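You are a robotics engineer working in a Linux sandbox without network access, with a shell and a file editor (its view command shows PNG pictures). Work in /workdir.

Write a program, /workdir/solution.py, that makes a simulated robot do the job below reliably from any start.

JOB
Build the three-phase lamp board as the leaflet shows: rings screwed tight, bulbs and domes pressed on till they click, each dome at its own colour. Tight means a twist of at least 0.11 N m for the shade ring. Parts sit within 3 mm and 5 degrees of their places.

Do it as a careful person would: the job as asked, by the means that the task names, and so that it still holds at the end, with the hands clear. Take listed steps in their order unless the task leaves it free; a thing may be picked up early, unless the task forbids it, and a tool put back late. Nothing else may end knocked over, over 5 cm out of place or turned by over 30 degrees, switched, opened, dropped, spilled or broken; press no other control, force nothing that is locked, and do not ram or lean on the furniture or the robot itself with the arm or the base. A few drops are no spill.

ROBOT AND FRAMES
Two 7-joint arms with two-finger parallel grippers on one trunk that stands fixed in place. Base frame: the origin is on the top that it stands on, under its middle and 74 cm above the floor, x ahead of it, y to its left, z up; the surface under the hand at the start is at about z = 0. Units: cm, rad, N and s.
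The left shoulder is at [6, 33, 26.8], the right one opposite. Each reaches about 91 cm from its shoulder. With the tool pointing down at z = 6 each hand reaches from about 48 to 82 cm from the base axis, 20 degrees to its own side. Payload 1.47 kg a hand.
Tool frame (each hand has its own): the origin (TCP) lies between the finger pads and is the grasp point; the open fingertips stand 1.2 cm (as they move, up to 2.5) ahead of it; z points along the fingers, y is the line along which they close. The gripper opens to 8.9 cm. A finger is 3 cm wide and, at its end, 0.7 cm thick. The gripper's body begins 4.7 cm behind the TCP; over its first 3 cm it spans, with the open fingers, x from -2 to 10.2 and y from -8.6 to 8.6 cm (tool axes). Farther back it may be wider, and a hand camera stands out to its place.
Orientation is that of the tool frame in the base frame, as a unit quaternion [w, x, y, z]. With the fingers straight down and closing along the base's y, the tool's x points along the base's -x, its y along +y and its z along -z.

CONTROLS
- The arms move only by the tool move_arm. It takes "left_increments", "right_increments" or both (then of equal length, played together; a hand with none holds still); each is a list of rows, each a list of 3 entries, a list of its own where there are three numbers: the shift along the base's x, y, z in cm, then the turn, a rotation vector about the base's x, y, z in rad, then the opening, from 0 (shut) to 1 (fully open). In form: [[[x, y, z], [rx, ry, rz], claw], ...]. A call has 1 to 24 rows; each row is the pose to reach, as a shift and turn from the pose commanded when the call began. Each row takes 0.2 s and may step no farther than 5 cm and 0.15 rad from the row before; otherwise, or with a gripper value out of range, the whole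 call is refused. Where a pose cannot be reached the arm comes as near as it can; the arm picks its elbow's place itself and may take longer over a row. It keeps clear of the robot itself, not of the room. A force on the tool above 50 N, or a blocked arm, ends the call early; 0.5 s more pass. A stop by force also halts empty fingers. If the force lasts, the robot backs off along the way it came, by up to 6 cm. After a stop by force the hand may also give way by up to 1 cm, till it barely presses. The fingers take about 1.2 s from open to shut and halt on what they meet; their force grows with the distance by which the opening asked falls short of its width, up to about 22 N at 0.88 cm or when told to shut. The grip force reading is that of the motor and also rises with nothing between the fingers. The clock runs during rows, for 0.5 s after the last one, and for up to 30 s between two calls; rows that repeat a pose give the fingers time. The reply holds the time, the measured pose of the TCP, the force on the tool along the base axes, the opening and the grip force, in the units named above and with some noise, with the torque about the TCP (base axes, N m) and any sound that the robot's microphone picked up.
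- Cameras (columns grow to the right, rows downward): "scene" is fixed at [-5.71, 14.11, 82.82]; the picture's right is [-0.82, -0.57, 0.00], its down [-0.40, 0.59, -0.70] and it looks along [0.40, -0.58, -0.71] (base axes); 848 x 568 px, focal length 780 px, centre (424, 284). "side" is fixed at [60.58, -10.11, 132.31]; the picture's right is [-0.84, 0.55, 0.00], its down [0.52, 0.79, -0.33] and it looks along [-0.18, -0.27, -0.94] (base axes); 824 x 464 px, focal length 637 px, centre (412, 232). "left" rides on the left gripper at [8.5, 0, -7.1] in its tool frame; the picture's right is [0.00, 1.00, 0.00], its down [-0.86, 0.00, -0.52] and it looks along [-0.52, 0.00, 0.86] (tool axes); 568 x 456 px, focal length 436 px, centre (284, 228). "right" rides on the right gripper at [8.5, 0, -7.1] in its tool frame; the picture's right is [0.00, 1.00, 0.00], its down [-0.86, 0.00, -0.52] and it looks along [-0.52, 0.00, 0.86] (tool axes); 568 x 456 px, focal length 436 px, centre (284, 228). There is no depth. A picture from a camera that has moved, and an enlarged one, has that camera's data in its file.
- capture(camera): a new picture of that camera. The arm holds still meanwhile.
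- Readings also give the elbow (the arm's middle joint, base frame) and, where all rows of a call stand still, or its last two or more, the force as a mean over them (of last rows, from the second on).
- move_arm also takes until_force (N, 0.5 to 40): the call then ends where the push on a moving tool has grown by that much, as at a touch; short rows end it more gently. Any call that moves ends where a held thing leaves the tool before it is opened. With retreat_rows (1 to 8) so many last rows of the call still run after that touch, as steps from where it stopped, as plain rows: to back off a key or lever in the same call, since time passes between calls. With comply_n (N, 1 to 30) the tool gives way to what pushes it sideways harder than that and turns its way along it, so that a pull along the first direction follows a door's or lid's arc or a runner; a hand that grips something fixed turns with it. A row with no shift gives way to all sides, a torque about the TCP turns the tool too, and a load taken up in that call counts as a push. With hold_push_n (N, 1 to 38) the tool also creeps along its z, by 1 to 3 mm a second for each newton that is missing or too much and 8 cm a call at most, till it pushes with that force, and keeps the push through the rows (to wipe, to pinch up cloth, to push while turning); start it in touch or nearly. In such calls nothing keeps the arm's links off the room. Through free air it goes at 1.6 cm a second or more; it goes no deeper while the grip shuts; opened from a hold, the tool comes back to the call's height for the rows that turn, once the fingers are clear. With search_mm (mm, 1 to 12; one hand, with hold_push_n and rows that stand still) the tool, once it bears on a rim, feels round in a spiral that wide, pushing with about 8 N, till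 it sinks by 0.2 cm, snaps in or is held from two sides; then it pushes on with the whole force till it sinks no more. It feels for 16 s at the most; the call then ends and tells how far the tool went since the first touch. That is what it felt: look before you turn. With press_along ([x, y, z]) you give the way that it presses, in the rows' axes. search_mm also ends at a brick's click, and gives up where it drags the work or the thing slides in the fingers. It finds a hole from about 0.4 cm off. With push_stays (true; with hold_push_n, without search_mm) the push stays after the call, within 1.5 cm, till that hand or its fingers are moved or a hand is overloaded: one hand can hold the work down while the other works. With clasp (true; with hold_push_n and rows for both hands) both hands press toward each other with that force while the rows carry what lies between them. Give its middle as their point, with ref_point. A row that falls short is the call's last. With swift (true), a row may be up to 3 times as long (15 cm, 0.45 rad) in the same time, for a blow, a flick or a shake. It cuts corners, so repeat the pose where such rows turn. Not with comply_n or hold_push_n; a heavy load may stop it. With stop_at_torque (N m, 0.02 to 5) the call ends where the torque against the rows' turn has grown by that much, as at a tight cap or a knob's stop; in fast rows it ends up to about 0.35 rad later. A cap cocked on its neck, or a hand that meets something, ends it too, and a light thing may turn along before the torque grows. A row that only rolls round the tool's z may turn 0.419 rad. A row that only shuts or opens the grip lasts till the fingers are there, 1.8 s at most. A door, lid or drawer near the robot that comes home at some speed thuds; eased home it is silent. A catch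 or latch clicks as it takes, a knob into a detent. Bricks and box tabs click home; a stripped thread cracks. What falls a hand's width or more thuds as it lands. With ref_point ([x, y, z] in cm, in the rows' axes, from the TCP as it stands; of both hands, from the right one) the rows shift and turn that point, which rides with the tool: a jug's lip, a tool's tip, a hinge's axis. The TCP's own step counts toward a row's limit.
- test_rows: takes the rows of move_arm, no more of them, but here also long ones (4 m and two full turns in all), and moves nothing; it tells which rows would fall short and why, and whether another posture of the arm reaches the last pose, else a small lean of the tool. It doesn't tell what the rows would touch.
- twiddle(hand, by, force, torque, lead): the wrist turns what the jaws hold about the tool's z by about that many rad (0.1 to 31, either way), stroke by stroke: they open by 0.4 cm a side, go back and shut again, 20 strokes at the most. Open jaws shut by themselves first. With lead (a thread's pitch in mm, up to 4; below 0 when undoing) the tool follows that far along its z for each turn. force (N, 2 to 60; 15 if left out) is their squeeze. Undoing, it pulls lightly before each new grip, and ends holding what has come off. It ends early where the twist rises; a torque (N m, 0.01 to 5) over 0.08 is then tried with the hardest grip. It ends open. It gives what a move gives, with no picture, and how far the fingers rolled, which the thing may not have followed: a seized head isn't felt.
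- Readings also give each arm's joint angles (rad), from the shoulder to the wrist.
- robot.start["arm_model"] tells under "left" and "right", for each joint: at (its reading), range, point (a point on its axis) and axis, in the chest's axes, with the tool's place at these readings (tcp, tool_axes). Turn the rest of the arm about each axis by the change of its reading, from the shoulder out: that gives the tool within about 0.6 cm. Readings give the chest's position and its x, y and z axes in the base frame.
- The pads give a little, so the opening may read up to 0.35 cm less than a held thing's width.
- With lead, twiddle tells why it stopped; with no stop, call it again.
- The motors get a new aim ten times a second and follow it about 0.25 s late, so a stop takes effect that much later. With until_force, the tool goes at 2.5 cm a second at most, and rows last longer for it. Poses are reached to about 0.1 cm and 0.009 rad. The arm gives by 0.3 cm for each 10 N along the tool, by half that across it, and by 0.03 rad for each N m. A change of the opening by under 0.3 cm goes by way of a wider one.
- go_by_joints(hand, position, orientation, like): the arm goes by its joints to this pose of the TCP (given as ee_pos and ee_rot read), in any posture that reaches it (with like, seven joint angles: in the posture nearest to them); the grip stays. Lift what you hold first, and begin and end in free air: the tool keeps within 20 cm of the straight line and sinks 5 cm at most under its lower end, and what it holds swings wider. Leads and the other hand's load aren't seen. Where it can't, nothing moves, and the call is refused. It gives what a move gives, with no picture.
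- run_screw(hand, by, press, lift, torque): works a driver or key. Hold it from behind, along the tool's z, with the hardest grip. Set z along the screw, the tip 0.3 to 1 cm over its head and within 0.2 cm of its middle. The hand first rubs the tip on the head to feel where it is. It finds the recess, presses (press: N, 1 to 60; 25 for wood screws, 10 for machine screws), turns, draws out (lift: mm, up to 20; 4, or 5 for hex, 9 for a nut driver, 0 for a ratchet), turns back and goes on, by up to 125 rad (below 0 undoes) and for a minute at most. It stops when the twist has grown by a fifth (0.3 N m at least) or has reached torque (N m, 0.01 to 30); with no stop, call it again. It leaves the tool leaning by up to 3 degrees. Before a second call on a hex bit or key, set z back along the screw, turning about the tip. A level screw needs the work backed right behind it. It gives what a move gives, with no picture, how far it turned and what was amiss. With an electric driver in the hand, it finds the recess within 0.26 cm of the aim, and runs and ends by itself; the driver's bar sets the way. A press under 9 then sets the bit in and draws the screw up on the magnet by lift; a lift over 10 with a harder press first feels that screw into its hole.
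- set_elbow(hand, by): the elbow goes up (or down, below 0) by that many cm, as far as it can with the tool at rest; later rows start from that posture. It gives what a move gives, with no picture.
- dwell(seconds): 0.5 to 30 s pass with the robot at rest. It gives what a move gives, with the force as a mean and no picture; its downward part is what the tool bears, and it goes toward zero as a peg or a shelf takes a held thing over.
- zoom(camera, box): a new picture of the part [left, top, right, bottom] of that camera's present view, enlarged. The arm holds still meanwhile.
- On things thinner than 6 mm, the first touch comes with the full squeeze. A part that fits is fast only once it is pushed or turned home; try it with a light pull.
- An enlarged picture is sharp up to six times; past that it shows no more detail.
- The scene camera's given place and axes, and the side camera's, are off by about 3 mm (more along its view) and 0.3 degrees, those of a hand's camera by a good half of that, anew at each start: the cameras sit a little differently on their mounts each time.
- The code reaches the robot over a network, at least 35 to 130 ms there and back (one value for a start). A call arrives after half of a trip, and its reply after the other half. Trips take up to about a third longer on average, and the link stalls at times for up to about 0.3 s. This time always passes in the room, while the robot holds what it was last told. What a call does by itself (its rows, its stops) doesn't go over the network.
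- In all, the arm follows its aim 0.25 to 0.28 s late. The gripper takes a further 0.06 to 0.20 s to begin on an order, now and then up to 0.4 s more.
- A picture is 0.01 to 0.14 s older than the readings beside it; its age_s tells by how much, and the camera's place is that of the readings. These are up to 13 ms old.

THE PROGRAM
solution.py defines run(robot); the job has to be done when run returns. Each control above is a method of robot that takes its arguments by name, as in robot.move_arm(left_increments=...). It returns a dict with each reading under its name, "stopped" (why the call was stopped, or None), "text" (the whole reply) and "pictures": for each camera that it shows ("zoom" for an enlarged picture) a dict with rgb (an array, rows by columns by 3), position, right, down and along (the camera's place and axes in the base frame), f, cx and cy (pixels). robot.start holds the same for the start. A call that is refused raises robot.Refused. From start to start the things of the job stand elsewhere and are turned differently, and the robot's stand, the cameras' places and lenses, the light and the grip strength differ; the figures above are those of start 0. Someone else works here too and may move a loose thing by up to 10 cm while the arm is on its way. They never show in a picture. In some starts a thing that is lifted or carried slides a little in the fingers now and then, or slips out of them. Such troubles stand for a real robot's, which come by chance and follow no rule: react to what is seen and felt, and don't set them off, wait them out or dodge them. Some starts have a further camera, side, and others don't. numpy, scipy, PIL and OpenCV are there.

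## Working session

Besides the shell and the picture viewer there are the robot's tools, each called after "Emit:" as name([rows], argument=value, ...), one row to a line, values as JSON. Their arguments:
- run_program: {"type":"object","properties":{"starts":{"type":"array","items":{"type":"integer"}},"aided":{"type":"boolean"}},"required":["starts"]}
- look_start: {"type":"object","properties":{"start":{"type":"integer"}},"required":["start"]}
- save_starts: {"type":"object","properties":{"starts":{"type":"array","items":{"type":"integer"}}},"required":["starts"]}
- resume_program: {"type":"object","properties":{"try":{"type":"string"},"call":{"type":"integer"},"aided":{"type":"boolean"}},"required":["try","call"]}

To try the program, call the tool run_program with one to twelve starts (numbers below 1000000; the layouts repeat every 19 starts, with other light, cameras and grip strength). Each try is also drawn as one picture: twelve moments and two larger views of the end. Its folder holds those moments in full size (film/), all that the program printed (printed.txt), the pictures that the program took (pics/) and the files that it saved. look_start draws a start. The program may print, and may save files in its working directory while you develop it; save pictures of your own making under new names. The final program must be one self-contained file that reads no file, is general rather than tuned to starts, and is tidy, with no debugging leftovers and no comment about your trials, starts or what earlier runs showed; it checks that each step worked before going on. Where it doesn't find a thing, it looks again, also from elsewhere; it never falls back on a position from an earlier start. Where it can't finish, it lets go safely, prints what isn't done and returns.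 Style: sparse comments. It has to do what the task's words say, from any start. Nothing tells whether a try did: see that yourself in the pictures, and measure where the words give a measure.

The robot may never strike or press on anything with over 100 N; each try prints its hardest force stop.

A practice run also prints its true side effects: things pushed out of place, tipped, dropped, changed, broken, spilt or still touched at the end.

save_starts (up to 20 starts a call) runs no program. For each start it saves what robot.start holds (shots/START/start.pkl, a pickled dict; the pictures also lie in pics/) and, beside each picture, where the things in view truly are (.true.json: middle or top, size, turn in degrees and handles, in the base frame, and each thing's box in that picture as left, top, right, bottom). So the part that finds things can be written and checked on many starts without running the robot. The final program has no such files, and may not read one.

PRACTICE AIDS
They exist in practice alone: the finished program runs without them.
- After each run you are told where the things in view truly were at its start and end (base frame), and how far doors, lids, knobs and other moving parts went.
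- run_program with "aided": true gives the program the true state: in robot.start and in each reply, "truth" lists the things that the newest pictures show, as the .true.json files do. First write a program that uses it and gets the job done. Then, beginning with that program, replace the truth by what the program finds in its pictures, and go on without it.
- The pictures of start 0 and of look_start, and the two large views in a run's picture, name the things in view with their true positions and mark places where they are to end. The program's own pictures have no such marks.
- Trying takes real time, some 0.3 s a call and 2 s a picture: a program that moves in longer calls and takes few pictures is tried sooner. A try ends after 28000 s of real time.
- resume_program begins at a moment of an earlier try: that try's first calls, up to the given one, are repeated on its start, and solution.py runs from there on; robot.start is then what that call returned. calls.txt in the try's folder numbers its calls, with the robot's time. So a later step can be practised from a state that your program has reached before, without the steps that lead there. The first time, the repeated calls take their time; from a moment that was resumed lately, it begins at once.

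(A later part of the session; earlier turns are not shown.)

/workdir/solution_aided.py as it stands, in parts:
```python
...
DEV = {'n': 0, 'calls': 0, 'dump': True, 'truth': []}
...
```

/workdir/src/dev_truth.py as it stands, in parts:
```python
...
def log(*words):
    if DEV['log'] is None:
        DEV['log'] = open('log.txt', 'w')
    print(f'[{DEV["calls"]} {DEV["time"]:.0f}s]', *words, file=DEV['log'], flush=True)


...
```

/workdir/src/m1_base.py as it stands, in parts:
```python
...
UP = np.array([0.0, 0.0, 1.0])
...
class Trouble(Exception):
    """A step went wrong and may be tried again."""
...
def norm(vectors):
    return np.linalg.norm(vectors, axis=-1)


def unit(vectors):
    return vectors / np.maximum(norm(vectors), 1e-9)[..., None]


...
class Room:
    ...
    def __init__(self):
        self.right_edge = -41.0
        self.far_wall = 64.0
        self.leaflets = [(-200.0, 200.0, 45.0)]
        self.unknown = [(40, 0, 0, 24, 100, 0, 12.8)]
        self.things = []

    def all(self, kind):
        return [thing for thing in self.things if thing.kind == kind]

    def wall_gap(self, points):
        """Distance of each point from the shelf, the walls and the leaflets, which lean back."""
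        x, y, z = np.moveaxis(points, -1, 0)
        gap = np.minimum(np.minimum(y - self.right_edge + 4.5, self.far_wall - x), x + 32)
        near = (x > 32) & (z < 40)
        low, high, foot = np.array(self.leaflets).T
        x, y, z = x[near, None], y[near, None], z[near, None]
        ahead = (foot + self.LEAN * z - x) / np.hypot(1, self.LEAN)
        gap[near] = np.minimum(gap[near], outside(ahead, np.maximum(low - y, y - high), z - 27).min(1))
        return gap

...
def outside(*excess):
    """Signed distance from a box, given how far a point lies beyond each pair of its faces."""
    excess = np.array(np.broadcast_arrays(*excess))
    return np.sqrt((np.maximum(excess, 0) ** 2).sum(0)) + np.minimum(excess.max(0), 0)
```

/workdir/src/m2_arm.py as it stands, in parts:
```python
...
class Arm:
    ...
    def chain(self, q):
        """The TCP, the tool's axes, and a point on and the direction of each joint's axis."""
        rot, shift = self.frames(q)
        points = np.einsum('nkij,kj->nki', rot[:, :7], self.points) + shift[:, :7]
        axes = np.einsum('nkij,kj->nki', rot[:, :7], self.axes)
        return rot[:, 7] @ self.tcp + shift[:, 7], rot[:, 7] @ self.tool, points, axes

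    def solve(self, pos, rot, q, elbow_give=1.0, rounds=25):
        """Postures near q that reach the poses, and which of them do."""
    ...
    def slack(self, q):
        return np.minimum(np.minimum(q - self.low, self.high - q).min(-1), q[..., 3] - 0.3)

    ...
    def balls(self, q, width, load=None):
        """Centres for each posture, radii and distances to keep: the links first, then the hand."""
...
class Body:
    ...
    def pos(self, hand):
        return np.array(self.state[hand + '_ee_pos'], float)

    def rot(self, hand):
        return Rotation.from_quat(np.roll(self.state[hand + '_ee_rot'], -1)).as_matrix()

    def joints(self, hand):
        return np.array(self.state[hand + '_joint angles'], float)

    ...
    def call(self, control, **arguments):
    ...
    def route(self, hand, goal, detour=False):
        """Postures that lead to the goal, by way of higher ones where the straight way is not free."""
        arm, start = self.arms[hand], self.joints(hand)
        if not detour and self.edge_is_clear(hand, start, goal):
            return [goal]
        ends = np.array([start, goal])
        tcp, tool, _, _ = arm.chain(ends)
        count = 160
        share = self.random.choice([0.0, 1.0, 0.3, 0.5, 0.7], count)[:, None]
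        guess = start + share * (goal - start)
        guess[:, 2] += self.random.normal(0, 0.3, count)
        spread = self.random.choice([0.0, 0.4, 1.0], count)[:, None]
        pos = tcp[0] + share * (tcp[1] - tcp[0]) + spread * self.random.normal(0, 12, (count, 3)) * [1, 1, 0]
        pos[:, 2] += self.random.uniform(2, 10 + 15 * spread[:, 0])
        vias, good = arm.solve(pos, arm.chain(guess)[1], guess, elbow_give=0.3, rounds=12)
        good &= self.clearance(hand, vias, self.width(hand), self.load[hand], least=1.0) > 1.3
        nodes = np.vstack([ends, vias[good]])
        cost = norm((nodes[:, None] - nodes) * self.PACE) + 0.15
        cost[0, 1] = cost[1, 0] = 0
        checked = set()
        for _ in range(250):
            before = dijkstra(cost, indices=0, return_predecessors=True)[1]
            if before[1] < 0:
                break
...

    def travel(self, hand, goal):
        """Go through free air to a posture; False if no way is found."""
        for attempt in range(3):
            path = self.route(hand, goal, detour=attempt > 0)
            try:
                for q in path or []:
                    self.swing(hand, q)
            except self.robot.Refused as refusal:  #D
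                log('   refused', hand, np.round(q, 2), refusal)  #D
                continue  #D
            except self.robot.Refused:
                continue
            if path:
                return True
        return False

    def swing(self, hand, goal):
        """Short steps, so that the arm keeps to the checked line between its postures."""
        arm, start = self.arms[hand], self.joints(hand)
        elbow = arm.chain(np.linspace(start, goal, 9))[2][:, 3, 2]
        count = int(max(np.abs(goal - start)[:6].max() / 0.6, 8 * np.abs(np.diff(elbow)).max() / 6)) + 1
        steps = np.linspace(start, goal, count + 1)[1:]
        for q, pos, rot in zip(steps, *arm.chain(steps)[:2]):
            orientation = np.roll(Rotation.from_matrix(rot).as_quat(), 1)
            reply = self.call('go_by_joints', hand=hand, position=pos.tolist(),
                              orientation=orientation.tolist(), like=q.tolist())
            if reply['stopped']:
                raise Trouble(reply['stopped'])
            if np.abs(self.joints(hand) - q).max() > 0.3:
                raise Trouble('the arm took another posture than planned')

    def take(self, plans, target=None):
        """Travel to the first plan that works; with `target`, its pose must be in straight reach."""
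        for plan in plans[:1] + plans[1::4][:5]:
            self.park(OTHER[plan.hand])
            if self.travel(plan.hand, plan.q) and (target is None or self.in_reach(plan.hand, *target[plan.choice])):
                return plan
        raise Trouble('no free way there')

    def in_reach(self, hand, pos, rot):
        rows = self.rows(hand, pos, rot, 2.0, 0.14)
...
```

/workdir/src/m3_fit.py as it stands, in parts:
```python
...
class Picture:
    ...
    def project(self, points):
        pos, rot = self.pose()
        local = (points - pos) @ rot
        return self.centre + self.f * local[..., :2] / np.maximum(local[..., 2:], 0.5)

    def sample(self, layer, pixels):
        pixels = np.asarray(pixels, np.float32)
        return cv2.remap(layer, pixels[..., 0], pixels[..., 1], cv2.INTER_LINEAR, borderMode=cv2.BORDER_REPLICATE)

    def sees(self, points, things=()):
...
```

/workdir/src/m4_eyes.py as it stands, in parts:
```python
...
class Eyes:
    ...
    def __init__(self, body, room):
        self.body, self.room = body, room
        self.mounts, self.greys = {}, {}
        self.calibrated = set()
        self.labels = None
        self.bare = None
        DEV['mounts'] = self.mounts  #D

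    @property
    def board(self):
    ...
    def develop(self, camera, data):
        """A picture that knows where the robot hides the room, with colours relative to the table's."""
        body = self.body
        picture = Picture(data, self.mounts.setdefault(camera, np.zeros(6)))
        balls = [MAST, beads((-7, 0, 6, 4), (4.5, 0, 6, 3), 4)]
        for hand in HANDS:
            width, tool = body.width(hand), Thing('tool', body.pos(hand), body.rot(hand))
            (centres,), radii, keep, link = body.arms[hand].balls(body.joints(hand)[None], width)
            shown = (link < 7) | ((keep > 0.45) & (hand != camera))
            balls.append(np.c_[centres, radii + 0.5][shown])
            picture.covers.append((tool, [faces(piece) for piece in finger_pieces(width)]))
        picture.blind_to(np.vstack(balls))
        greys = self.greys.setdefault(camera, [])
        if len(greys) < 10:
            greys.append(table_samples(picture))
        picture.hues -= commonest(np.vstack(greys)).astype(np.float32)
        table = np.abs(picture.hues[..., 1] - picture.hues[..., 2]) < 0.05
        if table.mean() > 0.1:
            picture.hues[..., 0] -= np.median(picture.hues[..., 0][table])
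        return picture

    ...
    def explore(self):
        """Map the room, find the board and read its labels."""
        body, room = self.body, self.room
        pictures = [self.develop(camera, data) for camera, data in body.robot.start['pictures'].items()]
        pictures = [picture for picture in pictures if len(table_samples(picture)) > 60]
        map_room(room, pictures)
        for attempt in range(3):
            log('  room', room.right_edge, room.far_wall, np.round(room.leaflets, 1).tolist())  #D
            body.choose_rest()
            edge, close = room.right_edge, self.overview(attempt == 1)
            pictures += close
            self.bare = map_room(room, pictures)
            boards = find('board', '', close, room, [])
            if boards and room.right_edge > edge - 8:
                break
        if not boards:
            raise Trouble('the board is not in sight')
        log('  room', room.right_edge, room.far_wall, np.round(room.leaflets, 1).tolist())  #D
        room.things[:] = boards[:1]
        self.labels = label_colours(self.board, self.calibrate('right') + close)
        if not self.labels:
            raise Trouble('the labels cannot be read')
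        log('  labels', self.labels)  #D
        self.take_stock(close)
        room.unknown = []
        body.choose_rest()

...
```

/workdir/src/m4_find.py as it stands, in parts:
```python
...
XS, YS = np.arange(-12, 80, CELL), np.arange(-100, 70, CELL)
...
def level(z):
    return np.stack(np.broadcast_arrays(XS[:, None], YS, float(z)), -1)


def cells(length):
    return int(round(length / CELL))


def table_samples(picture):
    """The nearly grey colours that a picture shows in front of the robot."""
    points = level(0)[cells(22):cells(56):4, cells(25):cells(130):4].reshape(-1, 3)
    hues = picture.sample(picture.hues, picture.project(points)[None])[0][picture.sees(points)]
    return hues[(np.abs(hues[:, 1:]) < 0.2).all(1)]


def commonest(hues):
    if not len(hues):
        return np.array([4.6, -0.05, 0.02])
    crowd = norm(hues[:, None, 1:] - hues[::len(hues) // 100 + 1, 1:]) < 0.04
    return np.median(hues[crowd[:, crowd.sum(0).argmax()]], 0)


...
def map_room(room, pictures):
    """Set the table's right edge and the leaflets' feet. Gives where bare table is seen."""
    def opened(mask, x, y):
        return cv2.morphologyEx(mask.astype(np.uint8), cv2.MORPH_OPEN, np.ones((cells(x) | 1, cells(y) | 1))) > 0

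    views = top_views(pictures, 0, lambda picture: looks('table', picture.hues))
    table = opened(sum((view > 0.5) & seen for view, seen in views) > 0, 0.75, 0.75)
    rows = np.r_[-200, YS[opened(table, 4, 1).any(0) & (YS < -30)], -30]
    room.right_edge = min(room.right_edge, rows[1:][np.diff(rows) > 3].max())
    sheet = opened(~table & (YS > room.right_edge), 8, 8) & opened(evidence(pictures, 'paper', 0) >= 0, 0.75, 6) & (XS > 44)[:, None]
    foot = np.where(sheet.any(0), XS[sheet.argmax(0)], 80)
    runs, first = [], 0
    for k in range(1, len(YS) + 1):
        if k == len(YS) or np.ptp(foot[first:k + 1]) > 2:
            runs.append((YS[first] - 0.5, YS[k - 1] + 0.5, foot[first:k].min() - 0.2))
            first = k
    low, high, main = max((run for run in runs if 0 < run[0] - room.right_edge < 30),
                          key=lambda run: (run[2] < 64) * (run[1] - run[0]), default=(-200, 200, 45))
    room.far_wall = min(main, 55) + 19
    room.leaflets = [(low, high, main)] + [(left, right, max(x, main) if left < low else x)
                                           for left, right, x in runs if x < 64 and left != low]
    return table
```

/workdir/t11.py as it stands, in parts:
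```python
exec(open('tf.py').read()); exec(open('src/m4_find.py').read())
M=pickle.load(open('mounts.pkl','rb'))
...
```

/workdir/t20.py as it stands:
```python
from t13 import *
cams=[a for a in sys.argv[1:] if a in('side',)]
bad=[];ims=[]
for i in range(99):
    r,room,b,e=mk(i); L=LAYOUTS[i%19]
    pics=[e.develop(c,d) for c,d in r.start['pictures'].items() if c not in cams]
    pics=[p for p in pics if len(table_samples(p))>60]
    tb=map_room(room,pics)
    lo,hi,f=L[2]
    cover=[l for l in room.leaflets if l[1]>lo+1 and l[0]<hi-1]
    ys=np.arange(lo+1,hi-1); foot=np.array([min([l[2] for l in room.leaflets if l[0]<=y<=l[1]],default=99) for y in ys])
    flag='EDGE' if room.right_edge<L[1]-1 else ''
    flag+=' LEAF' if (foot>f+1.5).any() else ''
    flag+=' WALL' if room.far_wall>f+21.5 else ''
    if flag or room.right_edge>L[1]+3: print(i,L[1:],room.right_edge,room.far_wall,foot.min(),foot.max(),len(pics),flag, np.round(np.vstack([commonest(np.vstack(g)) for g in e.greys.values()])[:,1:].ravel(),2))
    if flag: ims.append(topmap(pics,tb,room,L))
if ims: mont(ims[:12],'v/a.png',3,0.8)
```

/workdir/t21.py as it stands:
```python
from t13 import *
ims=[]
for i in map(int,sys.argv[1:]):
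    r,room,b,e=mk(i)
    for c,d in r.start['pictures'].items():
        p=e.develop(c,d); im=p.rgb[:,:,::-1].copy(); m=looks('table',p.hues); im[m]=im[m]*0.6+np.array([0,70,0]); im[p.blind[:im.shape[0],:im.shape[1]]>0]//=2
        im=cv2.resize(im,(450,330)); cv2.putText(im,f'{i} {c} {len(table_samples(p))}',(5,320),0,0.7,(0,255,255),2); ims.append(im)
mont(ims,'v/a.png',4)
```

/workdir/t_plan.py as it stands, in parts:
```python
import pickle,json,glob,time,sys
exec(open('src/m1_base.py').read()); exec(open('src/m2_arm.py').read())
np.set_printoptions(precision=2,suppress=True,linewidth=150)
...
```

```bash
cd /workdir && python3 - <<'EOF'
def sub(p,old,new):
    s=open(p).read(); assert s.count(old)==1,(p,old,s.count(old)); open(p,'w').write(s.replace(old,new))
p='src/m1_base.py'
sub(p,'''        self.things = []

''','''        self.things = []
        self.bay_open = False

''')
sub(p,'''    def wall_gap(self, points):
        """Distance of each point from the shelf, the walls and the leaflets, which lean back."""
        x, y, z = np.moveaxis(points, -1, 0)
        gap = np.minimum(np.minimum(y - self.right_edge + 4.5, self.far_wall - x), x + 32)
''','''    def shelf_gap(self, points):
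        """The shelf to the right is one block, or with its bay open: two boards, cartons and a post."""
        x, y, z = np.moveaxis(points, -1, 0)
        past, before = x - 30.3, y - self.right_edge + 2.5
        if not self.bay_open:
            return np.minimum(outside(past, before), before + 10)
        return np.min([outside(past, before, z - 41), outside(past, before, 72 - z),
                       outside(past + 10, before + 11, z - 47.5),
                       outside(np.abs(past + 5) - 5, np.abs(before + 2.5) - 2.5)], 0)

    def wall_gap(self, points):
        """Distance of each point from the shelf, the walls and the leaflets, which lean back."""
        x, y, z = np.moveaxis(points, -1, 0)
        gap = np.minimum(np.minimum(self.shelf_gap(points), self.far_wall - x), x + 32)
''')
p='src/m2_arm.py'
sub(p,'''        count = 160
''','''        count = 480 if detour else 160
''')
sub(p,'''        pos[:, 2] += self.random.uniform(2, 10 + 15 * spread[:, 0])
        vias, good = arm.solve(pos, arm.chain(guess)[1], guess, elbow_give=0.3, rounds=12)
''','''        rot = arm.chain(guess)[1]
        away = UP + self.random.random((count, 1)) * (-rot[:, :, 2] - UP)
        pos += away * self.random.uniform(2, 10 + 15 * spread)
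        vias, good = arm.solve(pos, rot, guess, elbow_give=0.3, rounds=12)
''')
s=open(p).read()
old=s[s.index("    def travel(self"):s.index("    def take(self")]
new='''    def travel(self, hand, goal):
        """Go through free air to a posture; False if no way is found."""
        for attempt in range(3):
            path = self.route(hand, goal, detour=attempt > 0)
            if path and all(self.swing(hand, q) for q in path):
                return True
        return False

    def swing(self, hand, goal):
        """Short steps, so that the arm keeps to the checked line between its postures. False if it does not."""
        arm, start = self.arms[hand], self.joints(hand)
        elbow = arm.chain(np.linspace(start, goal, 9))[2][:, 3, 2]
        count = int(max(np.abs(goal - start)[:6].max() / 0.6, 8 * np.abs(np.diff(elbow)).max() / 6)) + 1
        for q in np.linspace(start, goal, count + 1)[1:]:
            if not self.hop(hand, q) or np.abs(self.joints(hand) - q).max() > 0.3:
                log('   posture', hand, q, self.joints(hand), start, goal)  #D
                return False
        return True

    def hop(self, hand, q):
        (pos,), (rot,), _, _ = self.arms[hand].chain(q[None])
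        orientation = np.roll(Rotation.from_matrix(rot).as_quat(), 1)
        try:
            reply = self.call('go_by_joints', hand=hand, position=pos.tolist(),
                              orientation=orientation.tolist(), like=q.tolist())
        except self.robot.Refused as refusal:  #D
            log('   refused', hand, np.round(q, 2), refusal)  #D
            return False  #D
        except self.robot.Refused:
            return False
        if reply['stopped']:
            raise Trouble(reply['stopped'])
        return True

    def way_out_of_shelf(self):
        """Postures that draw the right arm out of the shelf's bay, if it is in there."""
        arm, room, width = self.arms['right'], self.room, self.width('right')
        path, home = [self.joints('right')], np.array([6, room.right_edge + 25, 56])
        for _ in range(200):
            tries = path[-1] + np.vstack([np.zeros(7), 0.04 * unit(self.random.normal(size=(150, 7)))])
            centres, radius, _, link = arm.balls(tries, width)
            if (room.shelf_gap(centres[0]) - radius).min() > (1.5 if len(path) > 1 else -3):
                break
            room.bay_open = True
            squeeze = np.maximum(0, 2.5 + radius - room.gap(centres))[:, link > 1]
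            room.bay_open = False
            cost = (squeeze ** 2).sum(1) + 2 * norm(centres[:, link > 4] - home).mean(1) + 100 * (arm.slack(tries) < 0.1)
            path.append(tries[cost.argmin()])
        return path[::-4][::-1] if len(path) > 1 else []

'''
sub(p,old,new)
p='src/m4_find.py'
s=open(p).read()
old=s[s.index("def table_samples"):s.index("def commonest")]
new='''def table_samples(picture, room):
    """The nearly grey colours that a picture shows where the table is sure to be."""
    points = level(0)[cells(22):cells(56):4, (YS > room.right_edge) & (YS < 30)][:, ::4].reshape(-1, 3)
    hues = picture.sample(picture.hues, picture.project(points)[None])[0][picture.sees(points)]
    return hues[(np.abs(hues[:, 1:]) < 0.2).all(1) & (hues[:, 1] - hues[:, 2] < 0.14)]


'''
sub(p,old,new)
sub(p,"room.leaflets = [(low, high, main)]","room.leaflets = [(low - 4, high, main)]")
p='src/m4_eyes.py'
sub(p,"greys.append(table_samples(picture))","greys.append(table_samples(picture, self.room))")
sub(p,'''        pictures = [self.develop(camera, data) for camera, data in body.robot.start['pictures'].items()]
        pictures = [picture for picture in pictures if len(table_samples(picture)) > 60]
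        map_room(room, pictures)
''','''        pictures = self.first_pictures
        map_room(room, pictures)
        for q in body.way_out_of_shelf():
            body.hop('right', q)
''')
sub(p,'''        self.bare = None
        DEV''','''        self.bare = None
        first = {camera: self.develop(camera, data) for camera, data in body.robot.start['pictures'].items()}
        self.first_pictures = [picture for camera, picture in first.items() if len(self.greys[camera][0]) > 60]
        DEV''')
sub(p,"pictures += close\n            self.bare","pictures = pictures + close\n            self.bare")
EOF
sed -i 's/table_samples(p))/table_samples(p,room))/' t13.py t20.py t21.py
sed -i 's/^    pics=\[e.develop.*/    r.start["pictures"]={c:d for c,d in r.start["pictures"].items() if c not in cams}; e=Eyes(b,room); pics=e.first_pictures/; /^    pics=\[p for p in pics/d; s/, np.round(np.vstack.*/)/' t20.py
python3 t20.py; echo; python3 t20.py side
```

```text
12 (-47, (-41.0, 2.0, 53.7)) -47.75 71.8 52.8 99.0 4  LEAF
31 (-47, (-41.0, 2.0, 53.7)) -41.0 64 45 45 4 
50 (-47, (-41.0, 2.0, 53.7)) -46.5 72.05 53.05 99.0 4  LEAF
69 (-47, (-41.0, 2.0, 53.7)) -47.0 72.05 53.05 99.0 4  LEAF
88 (-47, (-41.0, 2.0, 53.7)) -46.75 71.8 52.8 99.0 3  LEAF

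12 (-47, (-41.0, 2.0, 53.7)) -46.75 71.8 52.8 99.0 3  LEAF
19 (-77, (-71.0, -28.0, 53.7)) -58.0 74 65.55 99.0 2  LEAF
31 (-47, (-41.0, 2.0, 53.7)) -41.0 64 45 45 3 
50 (-47, (-41.0, 2.0, 53.7)) -46.5 72.05 53.05 99.0 3  LEAF
69 (-47, (-41.0, 2.0, 53.7)) -46.75 72.05 53.05 99.0 3  LEAF
72 (-57, (-47.0, -5.0, 52.4)) -41.0 64 45 45 2 
88 (-47, (-41.0, 2.0, 53.7)) -46.0 71.8 52.8 99.0 2  LEAF
95 (-77, (-71.0, -28.0, 53.7)) -47.0 74 70.05 99.0 3  LEAF
```

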